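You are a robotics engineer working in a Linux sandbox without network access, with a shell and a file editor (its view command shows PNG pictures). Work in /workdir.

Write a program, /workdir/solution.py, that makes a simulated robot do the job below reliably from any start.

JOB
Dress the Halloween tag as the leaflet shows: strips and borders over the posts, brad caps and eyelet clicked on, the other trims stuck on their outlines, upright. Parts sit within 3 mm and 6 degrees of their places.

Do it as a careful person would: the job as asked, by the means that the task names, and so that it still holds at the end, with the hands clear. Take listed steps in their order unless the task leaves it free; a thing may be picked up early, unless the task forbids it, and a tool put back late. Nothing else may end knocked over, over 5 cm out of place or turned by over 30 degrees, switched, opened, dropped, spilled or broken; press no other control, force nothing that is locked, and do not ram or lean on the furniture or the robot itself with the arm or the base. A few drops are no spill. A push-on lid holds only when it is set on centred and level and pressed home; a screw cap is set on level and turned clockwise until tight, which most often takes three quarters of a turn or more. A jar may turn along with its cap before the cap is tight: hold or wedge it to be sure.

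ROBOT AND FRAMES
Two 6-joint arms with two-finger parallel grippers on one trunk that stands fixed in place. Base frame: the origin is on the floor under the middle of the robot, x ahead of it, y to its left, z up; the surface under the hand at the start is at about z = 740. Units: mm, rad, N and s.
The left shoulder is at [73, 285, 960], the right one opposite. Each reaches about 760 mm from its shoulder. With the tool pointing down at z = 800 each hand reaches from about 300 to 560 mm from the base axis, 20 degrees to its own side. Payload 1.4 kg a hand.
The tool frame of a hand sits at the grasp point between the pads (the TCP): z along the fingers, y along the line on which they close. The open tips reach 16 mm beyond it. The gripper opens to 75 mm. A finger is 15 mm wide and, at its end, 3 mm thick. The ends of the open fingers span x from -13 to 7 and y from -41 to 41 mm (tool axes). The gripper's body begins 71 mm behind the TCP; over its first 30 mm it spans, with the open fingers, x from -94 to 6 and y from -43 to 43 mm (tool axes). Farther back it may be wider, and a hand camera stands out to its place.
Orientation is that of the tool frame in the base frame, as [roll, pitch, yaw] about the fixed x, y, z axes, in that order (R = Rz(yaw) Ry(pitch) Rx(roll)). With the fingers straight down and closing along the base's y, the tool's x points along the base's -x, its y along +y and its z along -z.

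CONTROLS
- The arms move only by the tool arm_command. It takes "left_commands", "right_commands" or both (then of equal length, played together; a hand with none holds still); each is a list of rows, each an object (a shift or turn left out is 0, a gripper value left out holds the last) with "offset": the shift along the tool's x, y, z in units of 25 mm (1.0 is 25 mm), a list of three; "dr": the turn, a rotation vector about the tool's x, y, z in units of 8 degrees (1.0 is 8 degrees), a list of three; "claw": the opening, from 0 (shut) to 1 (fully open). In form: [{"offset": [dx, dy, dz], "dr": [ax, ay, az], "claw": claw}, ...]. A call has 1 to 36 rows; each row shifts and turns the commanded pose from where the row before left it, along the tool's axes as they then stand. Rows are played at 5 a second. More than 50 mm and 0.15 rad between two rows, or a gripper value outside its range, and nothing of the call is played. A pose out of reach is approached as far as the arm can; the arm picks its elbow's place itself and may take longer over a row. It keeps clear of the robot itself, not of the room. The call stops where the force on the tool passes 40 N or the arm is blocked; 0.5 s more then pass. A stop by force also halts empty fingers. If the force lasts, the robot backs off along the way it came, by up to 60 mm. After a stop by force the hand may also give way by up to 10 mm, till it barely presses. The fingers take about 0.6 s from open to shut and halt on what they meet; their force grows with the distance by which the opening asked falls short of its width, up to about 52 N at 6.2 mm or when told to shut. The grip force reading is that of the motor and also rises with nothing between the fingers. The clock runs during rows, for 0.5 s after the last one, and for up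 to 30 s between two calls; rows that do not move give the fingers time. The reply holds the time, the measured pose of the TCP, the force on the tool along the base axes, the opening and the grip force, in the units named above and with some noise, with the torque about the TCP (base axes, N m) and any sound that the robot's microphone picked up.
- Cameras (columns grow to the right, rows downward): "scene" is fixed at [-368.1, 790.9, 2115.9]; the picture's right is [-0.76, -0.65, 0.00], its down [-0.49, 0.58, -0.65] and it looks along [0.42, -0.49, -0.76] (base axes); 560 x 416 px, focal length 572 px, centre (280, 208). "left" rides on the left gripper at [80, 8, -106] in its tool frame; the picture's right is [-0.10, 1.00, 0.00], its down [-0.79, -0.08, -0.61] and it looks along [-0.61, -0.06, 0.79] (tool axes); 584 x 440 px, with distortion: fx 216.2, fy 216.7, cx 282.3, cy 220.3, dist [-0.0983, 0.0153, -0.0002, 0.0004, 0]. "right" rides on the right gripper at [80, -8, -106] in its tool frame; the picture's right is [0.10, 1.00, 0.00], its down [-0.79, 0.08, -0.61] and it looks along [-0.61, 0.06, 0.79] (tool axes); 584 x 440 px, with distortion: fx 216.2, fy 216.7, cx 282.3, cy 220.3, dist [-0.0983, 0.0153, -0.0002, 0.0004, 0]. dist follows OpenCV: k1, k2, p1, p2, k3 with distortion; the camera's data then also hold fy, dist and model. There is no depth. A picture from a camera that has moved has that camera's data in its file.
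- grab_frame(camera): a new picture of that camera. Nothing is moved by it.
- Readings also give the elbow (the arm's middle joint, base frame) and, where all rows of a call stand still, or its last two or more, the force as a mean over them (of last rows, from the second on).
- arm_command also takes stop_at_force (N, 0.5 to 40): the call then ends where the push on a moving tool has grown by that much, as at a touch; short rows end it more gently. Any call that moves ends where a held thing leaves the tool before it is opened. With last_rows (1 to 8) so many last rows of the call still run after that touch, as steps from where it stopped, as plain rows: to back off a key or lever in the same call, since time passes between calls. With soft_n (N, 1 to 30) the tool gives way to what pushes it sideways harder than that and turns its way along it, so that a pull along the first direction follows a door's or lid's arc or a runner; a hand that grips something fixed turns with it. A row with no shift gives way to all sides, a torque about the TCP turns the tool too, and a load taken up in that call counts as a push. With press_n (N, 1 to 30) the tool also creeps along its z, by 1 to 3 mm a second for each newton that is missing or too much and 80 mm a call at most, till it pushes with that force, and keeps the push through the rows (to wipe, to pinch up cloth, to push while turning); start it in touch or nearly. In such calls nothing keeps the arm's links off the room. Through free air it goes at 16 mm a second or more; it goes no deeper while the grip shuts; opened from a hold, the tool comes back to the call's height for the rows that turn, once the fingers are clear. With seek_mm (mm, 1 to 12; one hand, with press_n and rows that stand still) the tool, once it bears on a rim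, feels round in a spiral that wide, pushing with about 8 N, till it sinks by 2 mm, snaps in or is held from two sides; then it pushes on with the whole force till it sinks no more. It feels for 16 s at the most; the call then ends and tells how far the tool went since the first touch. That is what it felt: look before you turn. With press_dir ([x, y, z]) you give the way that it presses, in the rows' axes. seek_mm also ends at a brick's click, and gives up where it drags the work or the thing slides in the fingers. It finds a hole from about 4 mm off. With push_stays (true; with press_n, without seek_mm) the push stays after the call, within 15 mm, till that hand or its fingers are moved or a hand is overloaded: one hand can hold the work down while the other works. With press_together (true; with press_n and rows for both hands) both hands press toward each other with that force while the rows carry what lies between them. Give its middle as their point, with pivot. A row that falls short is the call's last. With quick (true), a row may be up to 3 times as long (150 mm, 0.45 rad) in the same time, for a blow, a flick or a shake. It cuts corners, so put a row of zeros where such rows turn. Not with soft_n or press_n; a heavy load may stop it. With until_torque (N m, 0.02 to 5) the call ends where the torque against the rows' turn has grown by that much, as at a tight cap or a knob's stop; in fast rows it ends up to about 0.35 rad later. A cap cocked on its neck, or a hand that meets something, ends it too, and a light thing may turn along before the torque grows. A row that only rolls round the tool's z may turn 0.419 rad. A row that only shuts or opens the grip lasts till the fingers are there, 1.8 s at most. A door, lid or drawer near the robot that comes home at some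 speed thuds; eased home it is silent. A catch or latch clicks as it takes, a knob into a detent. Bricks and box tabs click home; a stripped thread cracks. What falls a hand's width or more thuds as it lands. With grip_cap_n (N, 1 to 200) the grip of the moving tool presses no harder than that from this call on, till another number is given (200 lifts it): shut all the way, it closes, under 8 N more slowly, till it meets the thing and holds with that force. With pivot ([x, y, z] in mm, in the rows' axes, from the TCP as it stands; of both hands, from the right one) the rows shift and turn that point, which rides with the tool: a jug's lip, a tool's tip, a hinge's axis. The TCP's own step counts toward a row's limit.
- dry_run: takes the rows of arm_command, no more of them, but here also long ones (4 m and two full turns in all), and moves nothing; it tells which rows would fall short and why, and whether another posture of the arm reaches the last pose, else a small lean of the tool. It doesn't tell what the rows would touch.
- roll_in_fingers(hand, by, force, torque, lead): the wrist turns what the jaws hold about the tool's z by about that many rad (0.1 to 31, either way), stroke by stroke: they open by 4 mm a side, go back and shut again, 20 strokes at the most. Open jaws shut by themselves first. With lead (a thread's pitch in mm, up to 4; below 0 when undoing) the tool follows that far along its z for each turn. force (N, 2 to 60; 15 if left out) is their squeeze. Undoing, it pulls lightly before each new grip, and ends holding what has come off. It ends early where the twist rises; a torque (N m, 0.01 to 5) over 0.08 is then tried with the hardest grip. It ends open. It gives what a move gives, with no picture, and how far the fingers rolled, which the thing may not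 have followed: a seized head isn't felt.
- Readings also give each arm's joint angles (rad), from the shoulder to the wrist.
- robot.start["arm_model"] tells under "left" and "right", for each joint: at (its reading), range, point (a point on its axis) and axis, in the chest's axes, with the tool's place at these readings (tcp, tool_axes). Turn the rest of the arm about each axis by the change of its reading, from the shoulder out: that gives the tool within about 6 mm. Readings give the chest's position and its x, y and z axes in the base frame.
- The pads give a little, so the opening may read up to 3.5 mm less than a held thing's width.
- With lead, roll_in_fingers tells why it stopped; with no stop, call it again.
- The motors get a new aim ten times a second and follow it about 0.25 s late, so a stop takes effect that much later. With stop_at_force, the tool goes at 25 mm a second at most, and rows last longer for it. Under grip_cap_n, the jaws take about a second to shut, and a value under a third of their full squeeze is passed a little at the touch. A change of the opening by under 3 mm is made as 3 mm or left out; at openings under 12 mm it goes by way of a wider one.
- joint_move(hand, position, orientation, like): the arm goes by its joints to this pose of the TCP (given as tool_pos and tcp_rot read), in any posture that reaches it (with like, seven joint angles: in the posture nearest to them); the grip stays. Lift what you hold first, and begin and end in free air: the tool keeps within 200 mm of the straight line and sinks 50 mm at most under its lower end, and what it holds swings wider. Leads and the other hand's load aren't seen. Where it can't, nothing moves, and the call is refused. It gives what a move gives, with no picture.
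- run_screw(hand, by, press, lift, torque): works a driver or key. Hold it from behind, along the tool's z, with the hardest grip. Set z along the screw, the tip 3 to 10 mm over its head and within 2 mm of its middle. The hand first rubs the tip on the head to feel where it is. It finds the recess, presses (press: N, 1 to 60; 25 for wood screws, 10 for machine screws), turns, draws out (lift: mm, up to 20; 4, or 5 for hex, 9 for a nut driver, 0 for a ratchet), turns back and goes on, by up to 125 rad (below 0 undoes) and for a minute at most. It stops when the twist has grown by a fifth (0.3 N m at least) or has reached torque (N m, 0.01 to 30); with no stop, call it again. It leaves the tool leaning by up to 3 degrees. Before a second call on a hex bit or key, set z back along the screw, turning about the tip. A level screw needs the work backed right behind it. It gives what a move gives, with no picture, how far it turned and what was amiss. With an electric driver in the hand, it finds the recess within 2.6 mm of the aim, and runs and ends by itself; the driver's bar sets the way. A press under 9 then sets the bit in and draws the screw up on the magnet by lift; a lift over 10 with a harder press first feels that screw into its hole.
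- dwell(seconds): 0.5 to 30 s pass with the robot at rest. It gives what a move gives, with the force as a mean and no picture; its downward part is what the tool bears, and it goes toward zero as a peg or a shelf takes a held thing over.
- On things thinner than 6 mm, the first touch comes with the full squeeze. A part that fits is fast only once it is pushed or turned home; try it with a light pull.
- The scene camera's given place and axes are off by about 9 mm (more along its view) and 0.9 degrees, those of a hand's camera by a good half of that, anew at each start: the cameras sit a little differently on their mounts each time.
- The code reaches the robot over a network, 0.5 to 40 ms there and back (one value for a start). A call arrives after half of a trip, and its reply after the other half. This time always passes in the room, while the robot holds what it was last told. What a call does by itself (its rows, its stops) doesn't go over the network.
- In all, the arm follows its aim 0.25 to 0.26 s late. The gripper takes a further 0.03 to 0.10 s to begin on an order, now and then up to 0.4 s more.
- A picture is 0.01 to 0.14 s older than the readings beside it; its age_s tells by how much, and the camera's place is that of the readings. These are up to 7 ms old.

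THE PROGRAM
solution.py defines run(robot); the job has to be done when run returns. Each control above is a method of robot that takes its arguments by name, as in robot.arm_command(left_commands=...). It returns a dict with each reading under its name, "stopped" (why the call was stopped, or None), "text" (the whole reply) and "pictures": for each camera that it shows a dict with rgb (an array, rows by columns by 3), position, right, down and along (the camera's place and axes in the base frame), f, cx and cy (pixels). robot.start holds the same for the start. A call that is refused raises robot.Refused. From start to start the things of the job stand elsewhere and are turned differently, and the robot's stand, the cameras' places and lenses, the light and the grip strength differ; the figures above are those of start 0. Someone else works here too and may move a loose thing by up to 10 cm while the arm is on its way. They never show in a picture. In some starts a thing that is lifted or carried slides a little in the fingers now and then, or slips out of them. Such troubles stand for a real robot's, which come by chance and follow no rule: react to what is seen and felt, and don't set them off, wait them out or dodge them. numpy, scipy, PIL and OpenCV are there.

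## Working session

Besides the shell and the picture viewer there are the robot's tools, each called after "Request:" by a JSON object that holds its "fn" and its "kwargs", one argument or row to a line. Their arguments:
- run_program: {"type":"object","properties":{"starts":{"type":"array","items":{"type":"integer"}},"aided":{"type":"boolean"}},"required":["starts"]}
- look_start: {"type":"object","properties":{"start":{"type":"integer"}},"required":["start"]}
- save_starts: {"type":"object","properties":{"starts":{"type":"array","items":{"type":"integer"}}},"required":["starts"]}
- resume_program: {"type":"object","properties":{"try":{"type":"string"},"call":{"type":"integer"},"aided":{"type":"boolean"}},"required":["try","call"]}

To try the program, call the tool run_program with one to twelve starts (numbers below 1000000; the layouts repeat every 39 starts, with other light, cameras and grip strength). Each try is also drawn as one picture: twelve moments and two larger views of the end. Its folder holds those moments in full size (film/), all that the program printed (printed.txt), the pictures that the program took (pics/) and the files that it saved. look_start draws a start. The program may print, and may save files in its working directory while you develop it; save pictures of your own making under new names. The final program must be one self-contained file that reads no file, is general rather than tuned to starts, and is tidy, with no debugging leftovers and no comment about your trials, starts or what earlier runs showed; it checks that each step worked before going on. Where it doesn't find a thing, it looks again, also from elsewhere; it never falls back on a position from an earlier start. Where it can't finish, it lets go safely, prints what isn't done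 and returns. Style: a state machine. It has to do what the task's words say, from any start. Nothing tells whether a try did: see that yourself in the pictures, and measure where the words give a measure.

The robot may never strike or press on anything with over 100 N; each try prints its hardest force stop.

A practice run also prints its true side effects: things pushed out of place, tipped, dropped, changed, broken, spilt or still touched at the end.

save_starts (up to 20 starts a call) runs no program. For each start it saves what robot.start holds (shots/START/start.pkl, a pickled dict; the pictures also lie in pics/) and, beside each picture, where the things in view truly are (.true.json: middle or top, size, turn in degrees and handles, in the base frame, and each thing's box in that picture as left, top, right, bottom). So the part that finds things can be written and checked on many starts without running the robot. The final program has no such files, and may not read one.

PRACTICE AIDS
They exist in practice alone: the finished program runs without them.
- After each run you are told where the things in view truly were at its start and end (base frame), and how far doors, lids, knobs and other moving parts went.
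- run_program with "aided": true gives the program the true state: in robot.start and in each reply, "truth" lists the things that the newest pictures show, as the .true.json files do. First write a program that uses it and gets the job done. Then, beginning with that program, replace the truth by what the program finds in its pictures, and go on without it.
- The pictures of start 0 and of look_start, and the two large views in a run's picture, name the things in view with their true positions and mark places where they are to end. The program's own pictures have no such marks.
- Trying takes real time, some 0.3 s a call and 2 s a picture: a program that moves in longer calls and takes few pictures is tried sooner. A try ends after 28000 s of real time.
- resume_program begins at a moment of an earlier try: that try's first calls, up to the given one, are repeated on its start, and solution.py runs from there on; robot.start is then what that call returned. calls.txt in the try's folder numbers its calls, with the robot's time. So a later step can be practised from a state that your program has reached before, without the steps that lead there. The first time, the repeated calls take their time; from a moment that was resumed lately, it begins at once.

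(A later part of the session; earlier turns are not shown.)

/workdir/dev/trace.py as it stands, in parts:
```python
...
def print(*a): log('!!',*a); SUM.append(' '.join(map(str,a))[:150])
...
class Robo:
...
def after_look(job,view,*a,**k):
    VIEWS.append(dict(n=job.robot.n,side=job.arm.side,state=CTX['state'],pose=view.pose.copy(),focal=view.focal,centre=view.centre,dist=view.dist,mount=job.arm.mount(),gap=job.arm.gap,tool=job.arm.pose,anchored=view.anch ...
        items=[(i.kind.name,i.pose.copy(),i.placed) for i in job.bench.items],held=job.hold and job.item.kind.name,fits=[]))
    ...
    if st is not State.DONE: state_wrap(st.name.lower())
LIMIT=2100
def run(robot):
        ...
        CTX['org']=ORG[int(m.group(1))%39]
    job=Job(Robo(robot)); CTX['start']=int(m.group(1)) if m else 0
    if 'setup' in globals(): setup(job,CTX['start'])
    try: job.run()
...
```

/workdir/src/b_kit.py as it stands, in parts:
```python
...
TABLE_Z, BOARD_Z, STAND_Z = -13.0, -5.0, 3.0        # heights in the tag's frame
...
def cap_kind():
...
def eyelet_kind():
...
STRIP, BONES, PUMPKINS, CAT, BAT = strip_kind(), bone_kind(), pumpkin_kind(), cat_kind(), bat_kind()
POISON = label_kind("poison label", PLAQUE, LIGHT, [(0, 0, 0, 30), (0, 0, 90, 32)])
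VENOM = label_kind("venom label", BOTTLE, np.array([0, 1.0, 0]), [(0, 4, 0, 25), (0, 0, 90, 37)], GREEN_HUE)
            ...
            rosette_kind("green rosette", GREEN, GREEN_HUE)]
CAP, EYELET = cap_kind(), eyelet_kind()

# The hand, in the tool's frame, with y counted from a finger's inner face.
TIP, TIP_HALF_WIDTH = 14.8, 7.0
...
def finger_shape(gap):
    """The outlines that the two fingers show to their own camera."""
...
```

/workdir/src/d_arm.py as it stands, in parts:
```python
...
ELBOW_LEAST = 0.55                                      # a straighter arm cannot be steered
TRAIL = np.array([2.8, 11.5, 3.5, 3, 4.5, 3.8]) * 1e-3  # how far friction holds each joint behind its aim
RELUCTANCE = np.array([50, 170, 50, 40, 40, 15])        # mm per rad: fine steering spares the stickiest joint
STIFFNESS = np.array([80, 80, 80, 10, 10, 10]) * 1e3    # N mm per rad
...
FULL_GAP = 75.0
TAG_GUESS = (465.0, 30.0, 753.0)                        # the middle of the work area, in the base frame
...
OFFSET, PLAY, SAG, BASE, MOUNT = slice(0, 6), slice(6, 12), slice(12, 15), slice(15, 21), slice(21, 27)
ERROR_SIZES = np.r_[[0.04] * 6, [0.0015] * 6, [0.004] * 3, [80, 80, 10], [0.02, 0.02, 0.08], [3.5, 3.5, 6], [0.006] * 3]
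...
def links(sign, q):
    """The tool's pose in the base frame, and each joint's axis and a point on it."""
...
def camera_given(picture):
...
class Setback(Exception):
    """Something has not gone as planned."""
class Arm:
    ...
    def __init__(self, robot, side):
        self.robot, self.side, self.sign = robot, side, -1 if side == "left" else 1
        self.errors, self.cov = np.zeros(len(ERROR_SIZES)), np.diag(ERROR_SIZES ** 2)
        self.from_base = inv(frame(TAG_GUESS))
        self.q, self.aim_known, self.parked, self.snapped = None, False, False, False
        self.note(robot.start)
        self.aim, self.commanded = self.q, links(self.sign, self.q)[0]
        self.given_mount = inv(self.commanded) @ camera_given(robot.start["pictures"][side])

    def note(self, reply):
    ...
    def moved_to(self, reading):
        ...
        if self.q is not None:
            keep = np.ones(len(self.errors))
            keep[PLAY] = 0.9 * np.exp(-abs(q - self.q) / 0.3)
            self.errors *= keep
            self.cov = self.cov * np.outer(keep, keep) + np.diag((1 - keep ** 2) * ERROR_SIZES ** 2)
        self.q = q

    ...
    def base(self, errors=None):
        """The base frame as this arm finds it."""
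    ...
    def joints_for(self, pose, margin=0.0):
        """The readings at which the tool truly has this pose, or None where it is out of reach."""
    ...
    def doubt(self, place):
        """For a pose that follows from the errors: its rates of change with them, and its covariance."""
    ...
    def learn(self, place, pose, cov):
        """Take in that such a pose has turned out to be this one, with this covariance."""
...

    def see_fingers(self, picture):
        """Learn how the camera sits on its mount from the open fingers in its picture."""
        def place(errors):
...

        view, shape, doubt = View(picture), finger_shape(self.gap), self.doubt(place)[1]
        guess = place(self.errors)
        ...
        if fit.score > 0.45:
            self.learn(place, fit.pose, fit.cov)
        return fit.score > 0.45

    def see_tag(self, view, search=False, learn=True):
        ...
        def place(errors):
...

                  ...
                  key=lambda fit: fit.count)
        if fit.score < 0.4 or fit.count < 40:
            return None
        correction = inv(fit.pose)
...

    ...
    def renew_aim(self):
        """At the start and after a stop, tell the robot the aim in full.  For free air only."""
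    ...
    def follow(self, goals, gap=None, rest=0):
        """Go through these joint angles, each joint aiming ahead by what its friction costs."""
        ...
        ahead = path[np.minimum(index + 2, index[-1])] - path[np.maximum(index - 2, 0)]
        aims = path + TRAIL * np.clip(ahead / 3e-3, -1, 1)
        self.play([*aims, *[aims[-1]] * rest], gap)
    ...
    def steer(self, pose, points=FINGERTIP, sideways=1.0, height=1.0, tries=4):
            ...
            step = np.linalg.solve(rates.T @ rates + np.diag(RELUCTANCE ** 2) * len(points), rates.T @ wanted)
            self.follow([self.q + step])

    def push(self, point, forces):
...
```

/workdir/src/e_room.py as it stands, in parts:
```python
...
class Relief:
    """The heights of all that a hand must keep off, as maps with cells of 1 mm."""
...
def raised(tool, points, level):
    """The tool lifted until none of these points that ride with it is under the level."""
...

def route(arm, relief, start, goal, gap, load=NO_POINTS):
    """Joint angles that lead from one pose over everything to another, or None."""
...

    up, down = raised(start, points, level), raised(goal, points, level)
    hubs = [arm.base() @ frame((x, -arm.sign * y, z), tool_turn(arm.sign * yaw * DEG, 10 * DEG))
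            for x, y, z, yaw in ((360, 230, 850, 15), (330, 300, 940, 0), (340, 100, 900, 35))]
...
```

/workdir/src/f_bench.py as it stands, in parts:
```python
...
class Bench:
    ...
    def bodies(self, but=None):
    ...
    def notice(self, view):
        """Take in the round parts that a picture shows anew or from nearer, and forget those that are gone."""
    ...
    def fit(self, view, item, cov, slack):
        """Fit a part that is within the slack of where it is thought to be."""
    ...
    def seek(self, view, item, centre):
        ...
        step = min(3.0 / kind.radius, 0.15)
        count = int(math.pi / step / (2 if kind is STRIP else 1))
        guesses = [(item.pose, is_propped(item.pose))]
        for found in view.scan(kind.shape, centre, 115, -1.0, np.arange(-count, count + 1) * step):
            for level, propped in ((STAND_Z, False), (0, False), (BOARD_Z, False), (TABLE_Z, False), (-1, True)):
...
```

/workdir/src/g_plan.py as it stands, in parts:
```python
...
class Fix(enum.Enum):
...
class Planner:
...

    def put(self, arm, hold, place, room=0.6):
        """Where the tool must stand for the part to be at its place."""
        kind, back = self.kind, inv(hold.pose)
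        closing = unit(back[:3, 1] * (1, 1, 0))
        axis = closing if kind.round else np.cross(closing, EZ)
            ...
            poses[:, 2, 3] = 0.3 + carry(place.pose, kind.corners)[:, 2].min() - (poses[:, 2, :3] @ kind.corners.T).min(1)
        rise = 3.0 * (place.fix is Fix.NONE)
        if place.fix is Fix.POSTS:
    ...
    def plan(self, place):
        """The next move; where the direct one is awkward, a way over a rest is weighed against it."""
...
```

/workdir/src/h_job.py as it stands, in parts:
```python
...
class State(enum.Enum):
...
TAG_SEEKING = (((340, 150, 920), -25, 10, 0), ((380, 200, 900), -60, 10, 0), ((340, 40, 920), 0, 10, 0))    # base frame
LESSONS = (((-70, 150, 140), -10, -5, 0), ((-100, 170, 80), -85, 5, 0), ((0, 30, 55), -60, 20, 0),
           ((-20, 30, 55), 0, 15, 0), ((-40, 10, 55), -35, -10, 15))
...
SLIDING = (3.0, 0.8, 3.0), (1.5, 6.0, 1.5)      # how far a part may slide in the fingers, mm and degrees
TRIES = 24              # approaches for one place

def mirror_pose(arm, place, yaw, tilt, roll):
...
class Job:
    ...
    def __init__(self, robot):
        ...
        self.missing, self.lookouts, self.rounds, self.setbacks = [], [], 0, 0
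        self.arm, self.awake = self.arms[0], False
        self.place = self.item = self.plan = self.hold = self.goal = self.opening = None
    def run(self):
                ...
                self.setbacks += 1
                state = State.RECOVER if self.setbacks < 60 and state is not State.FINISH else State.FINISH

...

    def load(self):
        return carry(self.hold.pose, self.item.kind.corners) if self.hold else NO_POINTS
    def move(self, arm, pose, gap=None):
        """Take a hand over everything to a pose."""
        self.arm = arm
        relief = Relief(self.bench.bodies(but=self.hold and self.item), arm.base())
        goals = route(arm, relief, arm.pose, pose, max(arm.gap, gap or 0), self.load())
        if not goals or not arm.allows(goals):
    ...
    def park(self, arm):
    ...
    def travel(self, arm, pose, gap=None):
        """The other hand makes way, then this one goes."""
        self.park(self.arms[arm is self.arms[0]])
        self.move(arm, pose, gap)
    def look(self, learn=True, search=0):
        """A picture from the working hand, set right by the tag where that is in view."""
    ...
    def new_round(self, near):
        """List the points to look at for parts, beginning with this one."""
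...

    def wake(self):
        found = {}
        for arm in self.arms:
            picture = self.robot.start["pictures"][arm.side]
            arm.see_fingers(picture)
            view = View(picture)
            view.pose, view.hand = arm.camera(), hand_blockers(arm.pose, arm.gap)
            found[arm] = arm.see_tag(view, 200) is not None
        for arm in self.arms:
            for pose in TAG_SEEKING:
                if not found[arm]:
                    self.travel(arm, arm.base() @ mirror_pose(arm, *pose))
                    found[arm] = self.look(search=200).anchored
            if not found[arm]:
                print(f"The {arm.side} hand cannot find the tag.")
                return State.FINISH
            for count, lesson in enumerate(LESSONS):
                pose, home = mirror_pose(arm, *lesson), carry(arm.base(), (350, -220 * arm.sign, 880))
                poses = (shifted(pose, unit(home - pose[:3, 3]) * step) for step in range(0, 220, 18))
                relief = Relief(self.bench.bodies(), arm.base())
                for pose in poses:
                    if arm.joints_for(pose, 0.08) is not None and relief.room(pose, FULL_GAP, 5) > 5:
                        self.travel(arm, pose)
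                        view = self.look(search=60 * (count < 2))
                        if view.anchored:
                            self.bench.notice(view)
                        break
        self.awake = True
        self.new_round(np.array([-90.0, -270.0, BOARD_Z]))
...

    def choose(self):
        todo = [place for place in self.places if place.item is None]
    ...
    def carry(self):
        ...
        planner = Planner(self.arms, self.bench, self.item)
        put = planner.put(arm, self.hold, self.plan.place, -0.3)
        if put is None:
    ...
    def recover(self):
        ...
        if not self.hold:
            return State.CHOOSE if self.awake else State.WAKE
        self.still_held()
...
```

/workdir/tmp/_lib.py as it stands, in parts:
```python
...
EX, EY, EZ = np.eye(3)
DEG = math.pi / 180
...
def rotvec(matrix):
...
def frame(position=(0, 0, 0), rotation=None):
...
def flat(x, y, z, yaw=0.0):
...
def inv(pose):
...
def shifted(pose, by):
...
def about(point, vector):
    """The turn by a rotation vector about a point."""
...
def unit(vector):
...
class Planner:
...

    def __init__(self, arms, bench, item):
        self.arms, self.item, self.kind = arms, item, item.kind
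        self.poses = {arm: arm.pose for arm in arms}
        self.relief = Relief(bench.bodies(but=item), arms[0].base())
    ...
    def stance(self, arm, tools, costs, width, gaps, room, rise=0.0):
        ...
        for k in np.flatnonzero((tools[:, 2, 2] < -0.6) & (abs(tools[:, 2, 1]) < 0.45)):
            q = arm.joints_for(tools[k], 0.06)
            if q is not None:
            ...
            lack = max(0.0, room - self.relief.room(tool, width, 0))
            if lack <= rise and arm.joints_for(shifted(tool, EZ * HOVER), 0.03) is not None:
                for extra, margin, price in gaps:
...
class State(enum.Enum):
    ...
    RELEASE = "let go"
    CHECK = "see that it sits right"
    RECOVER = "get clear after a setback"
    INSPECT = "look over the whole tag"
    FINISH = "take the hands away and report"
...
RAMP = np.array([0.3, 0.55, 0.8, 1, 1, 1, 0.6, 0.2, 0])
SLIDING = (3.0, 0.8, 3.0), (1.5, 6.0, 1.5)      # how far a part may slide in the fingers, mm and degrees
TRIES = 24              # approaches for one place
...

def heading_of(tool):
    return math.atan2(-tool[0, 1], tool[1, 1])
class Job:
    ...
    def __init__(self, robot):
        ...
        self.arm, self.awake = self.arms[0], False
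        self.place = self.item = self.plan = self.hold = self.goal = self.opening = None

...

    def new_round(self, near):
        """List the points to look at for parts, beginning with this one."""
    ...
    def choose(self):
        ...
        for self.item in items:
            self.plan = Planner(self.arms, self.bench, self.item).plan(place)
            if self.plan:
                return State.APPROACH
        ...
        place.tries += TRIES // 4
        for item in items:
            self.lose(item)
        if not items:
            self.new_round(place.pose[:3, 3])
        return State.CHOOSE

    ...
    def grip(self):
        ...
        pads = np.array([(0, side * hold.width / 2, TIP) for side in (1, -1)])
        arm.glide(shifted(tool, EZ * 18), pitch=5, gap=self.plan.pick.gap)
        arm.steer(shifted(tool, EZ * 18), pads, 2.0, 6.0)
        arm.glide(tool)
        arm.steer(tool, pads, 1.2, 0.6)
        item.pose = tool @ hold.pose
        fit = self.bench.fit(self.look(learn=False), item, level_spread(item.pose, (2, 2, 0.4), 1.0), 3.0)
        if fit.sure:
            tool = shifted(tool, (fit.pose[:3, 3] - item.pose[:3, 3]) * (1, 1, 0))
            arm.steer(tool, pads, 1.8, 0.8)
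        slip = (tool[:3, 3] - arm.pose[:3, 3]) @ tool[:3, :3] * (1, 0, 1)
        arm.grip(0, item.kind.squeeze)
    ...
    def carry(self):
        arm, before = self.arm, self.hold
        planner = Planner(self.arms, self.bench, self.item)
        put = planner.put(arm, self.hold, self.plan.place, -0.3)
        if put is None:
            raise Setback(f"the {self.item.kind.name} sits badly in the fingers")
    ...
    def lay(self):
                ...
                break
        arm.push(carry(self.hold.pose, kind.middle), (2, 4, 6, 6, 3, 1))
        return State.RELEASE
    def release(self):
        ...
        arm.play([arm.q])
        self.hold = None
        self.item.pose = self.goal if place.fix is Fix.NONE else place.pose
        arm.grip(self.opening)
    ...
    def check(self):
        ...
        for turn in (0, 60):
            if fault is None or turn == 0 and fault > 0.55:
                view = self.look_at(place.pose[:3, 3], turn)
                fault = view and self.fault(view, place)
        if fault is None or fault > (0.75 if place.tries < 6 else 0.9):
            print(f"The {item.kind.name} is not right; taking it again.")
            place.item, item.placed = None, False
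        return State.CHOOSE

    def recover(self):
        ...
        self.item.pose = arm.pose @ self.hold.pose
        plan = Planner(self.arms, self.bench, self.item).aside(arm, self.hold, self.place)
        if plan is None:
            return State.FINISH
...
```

```bash
cd /workdir && sed -n '40,44p' runs/032_start117/calls.txt | cut -c1-400; grep -h "hold " runs/031_*/trace.txt runs/032_*/trace.txt -B1 | grep -A1 "fit " | awk '/fit/{n=$2" "$3} /hold/{for(i=1;i<=NF;i++) if($i=="gap") print n, int($(i+1)+.5), $2}' | sort | uniq -c; grep -h -B8 "not closed on the brad" runs/031_*/trace.txt | cut -c1-200;  grep -h -B12 "held thing left" runs/031_*/trace.txt | cut -c1-200
```

```text
40 51.7 s arm_command
41 51.7 s grab_frame
42 53.5 s arm_command
43 54.8 s arm_command
44 56.3 s arm_command
      1 bat 0.54/0.47/36 34 True
      1 bat 0.55/0.49/37 34 True
      1 bat 0.57/0.52/38 34 True
      1 bat 0.58/0.52/39 34 True
      1 bat 0.62/0.61/32 11 True
      1 bat 0.63/0.54/42 34 True
      1 bat 0.63/0.60/33 11 True
      1 bat 0.66/0.62/44 34 True
      1 bat 0.67/0.63/35 11 True
      1 bat 0.67/0.64/35 11 True
      1 bat 0.67/0.65/45 34 True
      1 bat 0.70/0.70/47 34 True
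      1 bat 0.73/0.66/49 34 True
      2 bat 0.75/0.73/50 34 True
      1 bat 0.76/0.72/51 34 True
      1 bat 0.79/0.77/53 34 True
      1 bat 0.81/0.80/54 34 True
      1 bat 0.84/0.83/56 34 True
      1 bat 0.84/0.84/56 34 True
      1 bat 0.85/0.83/57 34 True
      1 bat 0.90/0.87/60 34 True
      1 bat 0.91/0.88/61 34 True
      1 bat 0.94/0.92/63 34 True
     69 bone border 19 True
      4 bone border 20 True
      7 brad cap 13 True
     11 brad cap 14 False
      8 brad cap 14 True
    109 brad cap 15 False
     80 brad cap 15 True
     24 cat picture 53 True
     23 cat picture 54 True
      4 orange rosette 22 True
     21 poison label 29 True
      8 poison label 30 True
     87 pumpkin border 28 True
     35 pumpkin border 29 True
      1 strip 0.71/0.64/82 13 True
      1 strip 0.71/0.70/91 13 True
      1 strip 0.72/0.63/73 13 True
      1 strip 0.72/0.72/92 13 True
      1 strip 0.73/0.63/85 13 True
      2 strip 0.73/0.67/85 13 True
      1 strip 0.76/0.72/97 13 True
      1 strip 0.77/0.73/79 13 True
      1 strip 0.78/0.73/80 13 True
      1 strip 0.78/0.75/101 13 True
      1 strip 0.78/0.77/80 13 True
      1 strip 0.78/0.78/68 13 True
      3 strip 0.79/0.77/68 13 True
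      1 strip 0.79/0.78/81 13 True
      1 strip 0.80/0.77/71 13 True
      1 strip 0.80/0.80/76 13 True
      1 strip 0.81/0.77/77 13 True
      1 strip 0.81/0.79/72 13 True
      1 strip 0.81/0.81/70 13 True
      2 strip 0.82/0.79/81 13 True
      1 strip 0.82/0.79/82 13 True
      1 strip 0.83/0.77/79 13 True
      1 strip 0.83/0.82/85 13 True
      1 strip 0.83/0.82/86 13 True
      1 strip 0.83/0.83/79 13 True
      1 strip 0.84/0.79/83 13 True
      1 strip 0.85/0.81/87 13 True
      2 strip 0.85/0.82/76 13 True
      1 strip 0.85/0.84/83 13 True
      1 strip 0.86/0.82/88 13 True
      1 strip 0.87/0.86/85 13 True
      1 strip 0.87/0.87/90 13 True
      1 strip 0.88/0.84/91 13 True
      1 strip 0.88/0.87/99 14 True
      1 strip 0.89/0.86/98 14 True
      2 strip 0.89/0.86/99 14 True
      1 strip 0.89/0.88/99 13 True
      1 strip 0.90/0.67/79 13 True
      1 strip 0.90/0.72/94 13 True
      1 strip 0.90/0.87/100 14 True
      1 strip 0.90/0.87/88 13 True
      1 strip 0.90/0.87/89 13 True
      1 strip 0.90/0.87/93 13 True
      1 strip 0.90/0.87/99 14 True
      1 strip 0.91/0.79/96 13 True
      1 strip 0.91/0.87/92 13 True
      1 strip 0.91/0.88/102 14 True
      1 strip 0.92/0.89/101 13 True
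      1 strip 0.92/0.89/102 13 True
      1 strip 0.93/0.91/103 13 True
      1 strip 0.93/0.91/94 13 True
      1 strip 0.94/0.92/95 13 True
      1 strip 0.94/0.92/96 13 True
      1 strip 0.95/0.87/103 13 True
      1 strip 0.97/0.96/85 13 True
      1 strip 0.97/0.96/99 13 True
      1 strip 0.97/0.97/99 13 True
      1 strip 0.98/0.94/105 13 True
      2 strip 0.99/0.99/87 13 True
      1 strip 1.00/1.00/107 13 True
      1 strip 1.00/1.00/108 13 True
[596 t867 r1197 c50] APPROACH brad cap right at [-190.  -370.6    5.7] -15/16/0 gap 30 cost 2.8 to CLICK [-100.  -50.    6.]
   look #599 r tag=None tool [-191.7 -368.3   32.6] -15/16/0
     confirm True brad cap [-191.9 -371.4  -12.9] lean 0 yaw 67 TRUE-est [-3.1 64.4 -0.1] yaw -175 tilt 0
[599 t871 r1202 c51] GRIP 
     steer 0: [1.9 0.3] -> [1.9 0.3]
     steer 4: [ 3.6 11.2] -> [ 4.6 11.9]
   look #606 r tag=None tool [-195.1 -367.4   17.5] -14/18/-1
     fit brad cap 0.52/0.56/14 moved [0.5 3.  0. ] -> [-191.3 -368.4  -12.9] lean 0.1 yaw -15.0
!! Setback in grip: the fingers have not closed on the brad cap
--
   look #615 r tag=None tool [-210.5 -383.9   32.8] -60/16/0
     confirm True brad cap [-210.9 -382.1  -12.9] lean 0 yaw 152 TRUE-est [ 82.9 -52.9  -0.1] yaw -143 tilt 0
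[615 t892 r1229 c51] GRIP 
     steer 1: [2.3 0.3] -> [0.9 0.4]
     steer 4: [3.1 9.2] -> [ 3.  10.4]
   look #623 r tag=None tool [-213.5 -382.6   15.9] -65/18/2
     fit brad cap 0.64/0.54/18 moved [1.4 0.8 0.1] -> [-209.5 -381.3  -12.8] lean 0.1 yaw -60.0
     steer 4: [ 4.2 10.5] -> [ 4.6 12. ]
!! Setback in grip: the fingers have not closed on the brad cap
[456 t517 r1005 c29] RELEASE 
   look #461 l tag=None tool [ 87.7 241.5  37.9] -90/11/6
[461 t522 r1015 c29] CHOOSE 
[461 t522 r1015 c29] APPROACH pumpkin border left at [ 98.5 239.   15.3] -90/0/7 gap 43 cost 6.7 to POSTS [-100.    0.    3.]
   look #464 l tag=None tool [ 96.1 238.9  36.2] -90/0/7
     confirm True pumpkin border [ 93.7 229.4   2.9] lean 1 yaw -0 TRUE-est [ 0.3  0.6 -0.4] yaw -90 tilt 0
[464 t526 r1020 c30] GRIP 
     steer 2: [2.3 3.4] -> [1.7 0.9]
     steer 1: [1.8 0.5] -> [0.2 0.1]
   look #470 l tag=None tool [ 90.5 238.2  14.8] -90/0/7
     fit pumpkin border 0.92/0.92/159 moved [ 0.3  0.3 -0.2] -> [ 94.  229.7   2.7] lean 0.6 yaw -0.0
     steer 4: [2.  0.3] -> [1.  1.8]
   call 475 [] stopped in row 1 (left hand): the held thing left the tool; the commanded pose is now the measured one
!! Setback in grip: stopped in row 1 (left hand): the held thing left the tool; the commanded pose is now the measured one
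```

```bash
cd /workdir && for d in runs/031_* runs/032_*; do echo -n "$d: "; awk '/CHOOSE/{exit} /look/{printf "%s %s | ", $3,$4}' $d/trace.txt | sed 's/tag=//g'; echo; done; cat runs/031_*/trace.txt | grep -o "tag=[0-9.]*/[0-9]*" | sed 's/tag=//' | awk -F/ '$1<0.62{print}' | sort | tr '\n' ' '
```

```text
runs/031_start0: l 0.91/412 | l 0.84/306 | l 0.91/613 | l 0.91/574 | l 0.92/529 | r 0.92/412 | r 0.87/329 | r 0.91/613 | r 0.92/586 | r 0.92/544 | 
runs/031_start1: l 0.91/405 | l 0.83/259 | l 0.91/609 | l 0.91/584 | l 0.92/203 | r 0.89/429 | r 0.82/306 | r 0.90/618 | r 0.90/599 | r 0.92/451 | 
runs/031_start2: l 0.80/376 | l 0.68/260 | l 0.82/558 | l 0.86/565 | l 0.87/523 | r 0.92/418 | r 0.84/279 | r 0.91/617 | r 0.91/580 | r 0.97/60 | 
runs/031_start20: l 0.90/440 | l 0.84/326 | l 0.91/618 | l 0.89/588 | l 0.91/559 | r None | r 0.79/257 | r 0.90/228 | r 0.84/298 | r 0.84/474 | r 0.88/477 | r None | 
runs/031_start3: l 0.80/301 | l 0.86/377 | l 0.77/279 | l 0.89/596 | l 0.90/580 | l 0.91/541 | r None | r 0.40/141 | r None | r None | r None | r None | r None | 
runs/031_start5: l 0.91/443 | l 0.84/325 | l 0.91/612 | l 0.91/580 | l 0.91/560 | r 0.78/346 | r 0.72/263 | r 0.86/568 | r 0.90/575 | r 0.94/58 | 
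runs/031_start6: l 0.89/409 | l 0.78/288 | l 0.89/601 | l 0.89/566 | l 0.91/544 | r 0.90/403 | r 0.77/261 | r 0.88/600 | r 0.90/587 | r 0.92/246 | 
runs/031_start7: l 0.79/383 | l 0.67/252 | l 0.83/563 | l 0.85/557 | l 0.82/296 | r 0.87/393 | r 0.78/277 | r 0.88/598 | r 0.90/580 | r 0.89/268 | 
runs/032_start0: l 0.91/414 | l 0.85/305 | l 0.91/613 | l 0.91/581 | l 0.92/525 | r 0.91/411 | r 0.84/314 | r 0.92/618 | r 0.92/592 | r 0.92/543 | 
runs/032_start117: l 0.92/426 | l 0.84/281 | l 0.91/612 | l 0.92/601 | l 0.92/515 | r 0.91/417 | r 0.86/302 | r 0.92/623 | r 0.91/590 | r 0.92/512 | 
runs/032_start156: l 0.90/419 | l 0.84/308 | l 0.91/610 | l 0.90/594 | l 0.92/508 | r 0.90/418 | r 0.82/298 | r 0.91/614 | r 0.91/605 | r 0.92/501 | 
runs/032_start273: l 0.87/418 | l 0.80/295 | l 0.90/604 | l 0.90/595 | l 0.91/519 | r 0.91/439 | r 0.87/330 | r 0.91/617 | r 0.92/614 | r 0.93/527 | 
runs/032_start39: l 0.91/425 | l 0.83/305 | l 0.91/610 | l 0.90/590 | l 0.91/506 | r 0.91/413 | r 0.85/312 | r 0.91/612 | r 0.92/594 | r 0.93/538 | 
runs/032_start78: l 0.88/407 | l 0.79/301 | l 0.89/593 | l 0.91/593 | l 0.91/525 | r 0.87/394 | r 0.73/247 | r 0.87/577 | r 0.90/583 | r 0.91/505 | 
0.40/141 0.51/50 0.54/66 0.56/80 0.57/104 0.57/110 0.57/49 0.57/53 0.58/75 0.59/177 0.60/120 0.60/62 0.61/47 0.61/67 0.61/72 0.61/87 
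```

```bash
cd /workdir && cp -r src tmp/src_bak1 && python - <<'E'
import re
def sub(f,a,b,n=1):
    s=open(f).read(); assert s.count(a)>=1,(f,a); assert n==0 or s.count(a)==n,(f,a,s.count(a)); open(f,'w').write(s.replace(a,b))
f='src/d_arm.py'
sub(f,"""TRAIL = np.array([2.8, 11.5, 3.5, 3, 4.5, 3.8]) * 1e-3  # how far friction holds each joint behind its aim
""","""TRAIL = np.array([3, 13, 4.3, 2.6, 6, 4]) * 1e-3        # how far friction holds each joint behind its aim
DROOP = np.array([0, 3, 0, 0, 0, 0]) * 1e-3             # how far its weight takes it beyond
""")
sub(f,"""        self.errors, self.cov = np.zeros(len(ERROR_SIZES)), np.diag(ERROR_SIZES ** 2)
        self.from_base = inv(frame(TAG_GUESS))
        self.q, self.aim_known, self.parked, self.snapped = None, False, False, False
        self.note(robot.start)
        self.aim, self.commanded = self.q, links(self.sign, self.q)[0]
        self.given_mount = inv(self.commanded) @ camera_given(robot.start["pictures"][side])
""","""        self.q, self.lag = None, np.zeros(6)
        self.aim_known = self.parked = self.snapped = self.taught = False
        self.note(robot.start)
        self.aim, self.commanded = self.q, links(self.sign, self.q)[0]
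        self.given_mount = inv(self.commanded) @ camera_given(robot.start["pictures"][side])
        self.start_over(inv(frame(TAG_GUESS)))

    def start_over(self, from_base):
        \"\"\"Forget what was learnt, and begin from this guess of the base frame.\"\"\"
        self.from_base, self.errors, self.cov = from_base, np.zeros(len(ERROR_SIZES)), np.diag(ERROR_SIZES ** 2)
        self.see_fingers(self.robot.start["pictures"][self.side], self.robot.start[self.side + "_finger_gap"])
""")
sub(f,"""            keep = np.ones(len(self.errors))
            keep[PLAY] = 0.9 * np.exp(-abs(q - self.q) / 0.3)
            self.errors *= keep
""","""            keep, turned = np.ones(len(self.errors)), abs(q - self.q)
            keep[PLAY] = np.exp(-turned / 0.3 - np.minimum(turned * 2, 0.01))
            self.lag *= math.exp(-turned.max() / 0.15)
            self.errors *= keep
""")
sub(f,"def see_fingers(self, picture):","def see_fingers(self, picture, gap):")
sub(f,"finger_shape(self.gap), self.doubt(place)[1]","finger_shape(gap), self.doubt(place)[1]")
sub(f,"""            self.learn(place, fit.pose, fit.cov)
        return fit.score > 0.45
""","""            self.learn(place, fit.pose, fit.cov)
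""")
sub(f,"""        if fit.score < 0.4 or fit.count < 40:
""","""        if fit.score < (0.56 if search else 0.48) or fit.count < (150 if search else 40):
""")
sub(f,"aims = path + TRAIL * np.clip(ahead / 3e-3, -1, 1)","aims = path - DROOP + self.lag + TRAIL * np.clip(ahead / 3e-3, -1, 1)")
sub(f,"""            self.follow([self.q + step])
""","""            goal = self.q + step
            self.follow([goal])
            self.lag = np.clip(self.lag + 0.35 * (goal - self.q), -TRAIL / 2, TRAIL / 2)
""")

f='src/b_kit.py'
sub(f,"[(0, 0, 0, 30), (0, 0, 90, 32)]","[(0, 0, 0, 30), (0, 0, 90, 36)]")
sub(f,"""CAP, EYELET = cap_kind(), eyelet_kind()
""","""CAP, EYELET = cap_kind(), eyelet_kind()
TWO_FACED = (STRIP, BONES, POISON)      # these look much the same when turned half round
""")

f='src/f_bench.py'
sub(f,"""        count = int(math.pi / step / (2 if kind is STRIP else 1))
""","""        count = int(math.pi / step / (2 if kind in TWO_FACED else 1))
""")
sub(f,"view.scan(kind.shape, centre, 115, -1.0, np.arange(-count, count + 1) * step):","view.scan(kind.shape, centre, 115, -1.0, yaw_of(item.pose) + np.arange(-count, count + 1) * step):")

f='src/e_room.py'
sub(f,"""    up, down = raised(start, points, level), raised(goal, points, level)
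""","""    up, down = (next(reachable(arm, raised(end, points, level), 5, 60), None) for end in (start, goal))
    if up is None or down is None:
        return None
""")
sub(f,"""def route(arm,""","""def reachable(arm, pose, step, most, margin=0.0):
    \"\"\"The poses in reach, of those that lie step by step from this one toward the arm's handiest spot.\"\"\"
    toward = unit((carry(arm.base(), (350, -220 * arm.sign, 0)) - pose[:3, 3]) * (1, 1, 0))
    poses = (shifted(pose, toward * by) for by in range(0, most, step))
    return (pose for pose in poses if arm.joints_for(pose, margin) is not None)


def route(arm,""")

f='src/g_plan.py'
sub(f,'''    def put(self, arm, hold, place, room=0.6):
        """Where the tool must stand for the part to be at its place."""
        kind, back = self.kind, inv(hold.pose)
''','''    def put(self, arm, hold, place, lenient=False):
        """Where the tool must stand for the part to be at its place; once it is held, less room will do."""
        kind, back, room = self.kind, inv(hold.pose), -0.3 if lenient else 0.6
''')
sub(f,"rise = 3.0 * (place.fix is Fix.NONE)","rise = 3.0 if place.fix is Fix.NONE else 2.0 * (lenient and place.fix is Fix.GLUE)")

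f='src/h_job.py'
sub(f,"planner.put(arm, self.hold, self.plan.place, -0.3)","planner.put(arm, self.hold, self.plan.place, True)")
s=open(f).read()
a=s.index("    def wake(self):"); b=s.index("    def choose(self):")
s=s[:a]+'''    def wake(self):
        arm = self.arm = next(arm for arm in self.arms if not arm.taught)
        other, views = self.other(arm), []
        arm.start_over(other.base() if other.taught else arm.from_base)
        found = other.taught or self.look(search=200).anchored
        for pose in TAG_SEEKING:
            if not found:
                self.travel(arm, arm.base() @ mirror_pose(arm, *pose))
                found = self.look(search=200).anchored
        relief = Relief(self.bench.bodies(), arm.base())
        for lesson in LESSONS * found:
            poses = reachable(arm, mirror_pose(arm, *lesson), 18, 220, 0.08)
            pose = next((pose for pose in poses if relief.room(pose, FULL_GAP, 5) > 5), None)
            if pose is not None:
                self.travel(arm, pose)
                view = self.look(search=70 * (len(views) < 2))
                views += [view] * view.anchored
        if len(views) < 3:
            self.arms.reverse()
            self.setbacks += SETBACKS // 6
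            raise Setback(f"the {arm.side} hand cannot make out the tag")
        arm.taught = True
        for view in views:
            self.bench.notice(view)
        self.new_round(np.array([-90.0, -270.0, BOARD_Z]))
        return State.CHOOSE if other.taught else State.WAKE

'''+s[b:]
open(f,'w').write(s)
sub(f,"self.arm, self.awake = self.arms[0], False","self.arm = self.arms[0]")
sub(f,"return State.CHOOSE if self.awake else State.WAKE","return State.CHOOSE if all(arm.taught for arm in self.arms) else State.WAKE")
sub(f,"self.setbacks < 60","self.setbacks < SETBACKS")
sub(f,"TRIES = 24              # approaches for one place","TRIES, SETBACKS = 24, 60        # approaches for one place, and setbacks in all, before it gives up")
sub(f,"""        self.park(self.arms[arm is self.arms[0]])""","""        self.park(self.other(arm))""")
sub(f,"""    def load(self):""","""    def other(self, arm):
        return self.arms[arm is self.arms[0]]

    def load(self):""")
sub(f,"""        self.arm = arm
        relief = Relief(self.bench.bodies(but=self.hold""","""        self.arm = arm
        arm.renew_aim()
        relief = Relief(self.bench.bodies(but=self.hold""")
E
grep -n "def approach" -A18 src/h_job.py
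```

```text
227:    def approach(self):
228-        item, old = self.item, self.plan
229-        self.place.tries += 1
230-        self.travel(old.arm, hover_over(old.pick.tool), old.pick.gap)
231-        if not self.bench.confirm(self.look(), item) or item.kind is not self.place.kind:
232-            print(f"The {self.place.kind.name} is not where it was.")
233-            if item.kind is self.place.kind:
234-                item.failed.append(old.pick.tool)
235-                self.lose(item)
236-            return State.CHOOSE
237-        planner = Planner(self.arms, self.bench, item)
238-        self.plan = plan = planner.again(old, self.place)
239-        if plan is None or self.place.tries > TRIES:
240-            return State.CHOOSE
241-        change = inv(old.pick.tool) @ plan.pick.tool
242-        return State.GRIP if plan.arm is old.arm and norm(change[:3, 3]) < 14 and norm(rotvec(change)) < 17 * DEG else State.APPROACH
243-
244-    def grip(self):
245-        arm, item, tool, hold = self.arm, self.item, self.plan.pick.tool, self.plan.hold
```

```bash
cd /workdir && python - <<'E'
def sub(f,a,b,n=1):
    s=open(f).read(); assert s.count(a)>=1,(f,a); assert n==0 or s.count(a)==n,(f,a,s.count(a)); open(f,'w').write(s.replace(a,b))
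f='src/g_plan.py'
sub(f,"""    def __init__(self, arms, bench, item):
        self.arms, self.item, self.kind = arms, item, item.kind
""","""    def __init__(self, arms, bench, item, margin=0.06):
        self.arms, self.item, self.kind, self.margin = arms, item, item.kind, margin
""")
sub(f,"q = arm.joints_for(tools[k], 0.06)","q = arm.joints_for(tools[k], self.margin)")
sub(f,"arm.joints_for(shifted(tool, EZ * HOVER), 0.03) is not None","arm.joints_for(shifted(tool, EZ * HOVER), self.margin / 2) is not None")
f='src/h_job.py'
sub(f,'''def heading_of(tool):''','''def sighting(arm, relief, tool, gap):
    """The pose from which a part is made out before it is taken: leant far, the camera meets glare or sees it too flat."""
    tilt = math.atan2(-tool[2, 0], -tool[2, 2])
    for share in (1, 0.7, 0.4):
        pose = hover_over(tool @ about(FINGERTIP[0], EY * share * (tilt - np.clip(tilt, -8 * DEG, 22 * DEG))))
        pose = next(reachable(arm, pose, 8, 60, 0.03), None)
        if pose is not None and relief.room(pose, gap, 3) > 4:
            return pose
    return hover_over(tool)


def heading_of(tool):''')
sub(f,"""        self.travel(old.arm, hover_over(old.pick.tool), old.pick.gap)
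""","""        self.travel(old.arm, sighting(old.arm, Relief(self.bench.bodies(), old.arm.base()), old.pick.tool, old.pick.gap), old.pick.gap)
""")
sub(f,"""        planner = Planner(self.arms, self.bench, item)
        self.plan = plan = planner.again(old, self.place)
""","""        self.plan = plan = self.planned(lambda planner: planner.again(old, self.place))
""")
sub(f,"""    def new_round(self, near):""","""    def planned(self, ask):
        \"\"\"What a planner answers for the part in hand; if nothing, one that goes nearer to the joints' limits.\"\"\"
        return next(filter(None, (ask(Planner(self.arms, self.bench, self.item, margin)) for margin in (0.06, 0.01))), None)

    def recentred(self, tool, hold, learn):
        \"\"\"The tool's pose for taking the part, shifted to where a new picture shows it.\"\"\"
        item = self.item
        item.pose = tool @ hold.pose
        fit = self.bench.fit(self.look(learn), item, level_spread(item.pose, (2, 2, 0.4), 1.0), 3.0)
        return shifted(tool, (fit.pose - item.pose)[:3, 3] * (1, 1, 0) * fit.sure)

    def new_round(self, near):""")
sub(f,"""            self.plan = Planner(self.arms, self.bench, self.item).plan(place)
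""","""            self.plan = self.planned(lambda planner: planner.plan(place))
""")
sub(f,"""        for item in items:
            self.lose(item)
        if not items:""","""        for item in items:
            view = self.look_at(item.middle, (0, 60, -60)[place.tries // 6 % 3])
            if not (view and self.bench.confirm(view, item)):
                self.lose(item)
        if not items:""")
sub(f,"""        arm.glide(shifted(tool, EZ * 18), pitch=5, gap=self.plan.pick.gap)
""","""        if norm(rotvec(inv(arm.pose) @ tool)) > 12 * DEG or norm((arm.pose - tool)[:2, 3]) > 20:
            self.move(arm, hover_over(tool), self.plan.pick.gap)
            tool = self.recentred(tool, hold, True)
        arm.glide(shifted(tool, EZ * 18), pitch=5, gap=self.plan.pick.gap)
""")
sub(f,"""        item.pose = tool @ hold.pose
        fit = self.bench.fit(self.look(learn=False), item, level_spread(item.pose, (2, 2, 0.4), 1.0), 3.0)
        if fit.sure:
            tool = shifted(tool, (fit.pose[:3, 3] - item.pose[:3, 3]) * (1, 1, 0))
            arm.steer(tool, pads, 1.8, 0.8)
""","""        tool = self.recentred(tool, hold, False)
        arm.steer(tool, pads, 1.8, 0.8)
""")
sub(f,"""        planner = Planner(self.arms, self.bench, self.item)
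        put = planner.put(arm, self.hold, self.plan.place, True)
""","""        put = self.planned(lambda planner: planner.put(arm, self.hold, self.plan.place, True))
""")
sub(f,"""        plan = Planner(self.arms, self.bench, self.item).aside(arm, self.hold, self.place)
""","""        plan = self.planned(lambda planner: planner.aside(arm, self.hold, self.place))
""")
sub(f,"arm.push(carry(self.hold.pose, kind.middle), (2, 4, 6, 6, 3, 1))","arm.push(carry(self.hold.pose, kind.middle), RAMP * STICKING)")
sub(f,"SLIDING = ","STICKING = 12.0         # N to press a trim on\nSLIDING = ")
sub(f,"""    CHECK = "see that it sits right"
""","""    CHECK = "see that it sits right"
    PRESS = "press a trim on once more, with the fingertips"
""")
sub(f,"""        if fault is None or fault > (0.75 if place.tries < 6 else 0.9):
            print(f"The {item.kind.name} is not right; taking it again.")
            place.item, item.placed = None, False
        return State.CHOOSE
""","""        if fault is None or fault > 0.85:
            print(f"The {item.kind.name} is not right; taking it again.")
            place.item, item.placed = None, False
        return State.PRESS if item.placed and place.fix is Fix.GLUE else State.CHOOSE

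    def press(self):
        arm, item, turn = self.plan.arm, self.item, (self.goal @ inv(self.plan.hold.pose))[:3, :3]
        turn = self.let_go[:3, :3]
        tip = FINGERTIP[0] + EX * TIP_HALF_WIDTH * np.clip(-turn[2, 0] / 0.1, -1, 1)
        tool = frame(carry(item.pose, EZ * item.kind.height) - turn @ tip, turn)
        if arm is not self.arm or norm((arm.pose - tool)[:3, 3]) > 40:
            self.travel(arm, hover_over(tool))
        arm.glide(shifted(tool, EZ * 6), pitch=5, gap=0)
        arm.glide(shifted(tool, -EZ), pitch=2)
        arm.push(tip, np.array([0.4, 0.8, 1, 1, 0.5, 0]) * 10)
        arm.glide(shifted(arm.pose, EZ * 4), hover_over(tool), pitch=4)
        return State.CHOOSE
""")
sub(f,"""        arm, item, turn = self.plan.arm, self.item, (self.goal @ inv(self.plan.hold.pose))[:3, :3]
        turn = self.let_go[:3, :3]
""","""        arm, item, turn = self.plan.arm, self.item, self.let_go[:3, :3]
""")
sub(f,"""        self.hold = None
        self.item.pose = self.goal if""","""        self.hold, self.let_go = None, arm.pose
        self.item.pose = self.goal if""")
sub(f,"self.goal = self.opening = None","self.goal = self.opening = self.let_go = None")
sub(f,"if fault is None or turn == 0 and fault > 0.55:","if fault is None or turn == 0 and fault > 0.7:")
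f='dev/trace.py'
sub(f,"anchored=view.anchored,","anchored=view.anchored,q=job.arm.q.copy(),errors=job.arm.errors.copy(),from_base=job.arm.from_base,given_mount=job.arm.given_mount,learn=(a[0] if a else k.get('learn',True)),")
sub(f,"    job=Job(Robo(robot));","    global STICKING\n    job=Job(Robo(robot));")
sub(f,"    if 'setup' in globals()","    STICKING=(12.,18.)[CTX['start']%2]\n    if 'setup' in globals()")
sub(f,"LIMIT=2100","LIMIT=2700")
E
cat src/*.py dev/trace.py > solution.py && python -c "
import ast;ast.parse(open('/workdir/solution.py').read())" && cd tools && python g1.py "[0,3]" && python -m pyflakes ../tmp/_lib.py 2>&1 | head
```

```text
0 [390. -15.] t 2/0.7 via(-113,-98,92) eyel r c13.0 12/0/0>150/0/0 | eyel r c10.4 -30/-33/0>45/47/0
3 [540. 135.] t 4/1.6 pump l c11.6 -90/0/13>-90/0/10 | via(-100,-100,0) pois r c10.7 0/39/0>45/39/0 | via(-100,-100,0) veno r c9.5 0/34/0>45/34/0 | via(-146,-128,92) eyel l c12.3 -3/0/0>-150/0/0 | eyel l c9.6 -150/-33/0>-45/49/0
python3.13: No module named pyflakes
```

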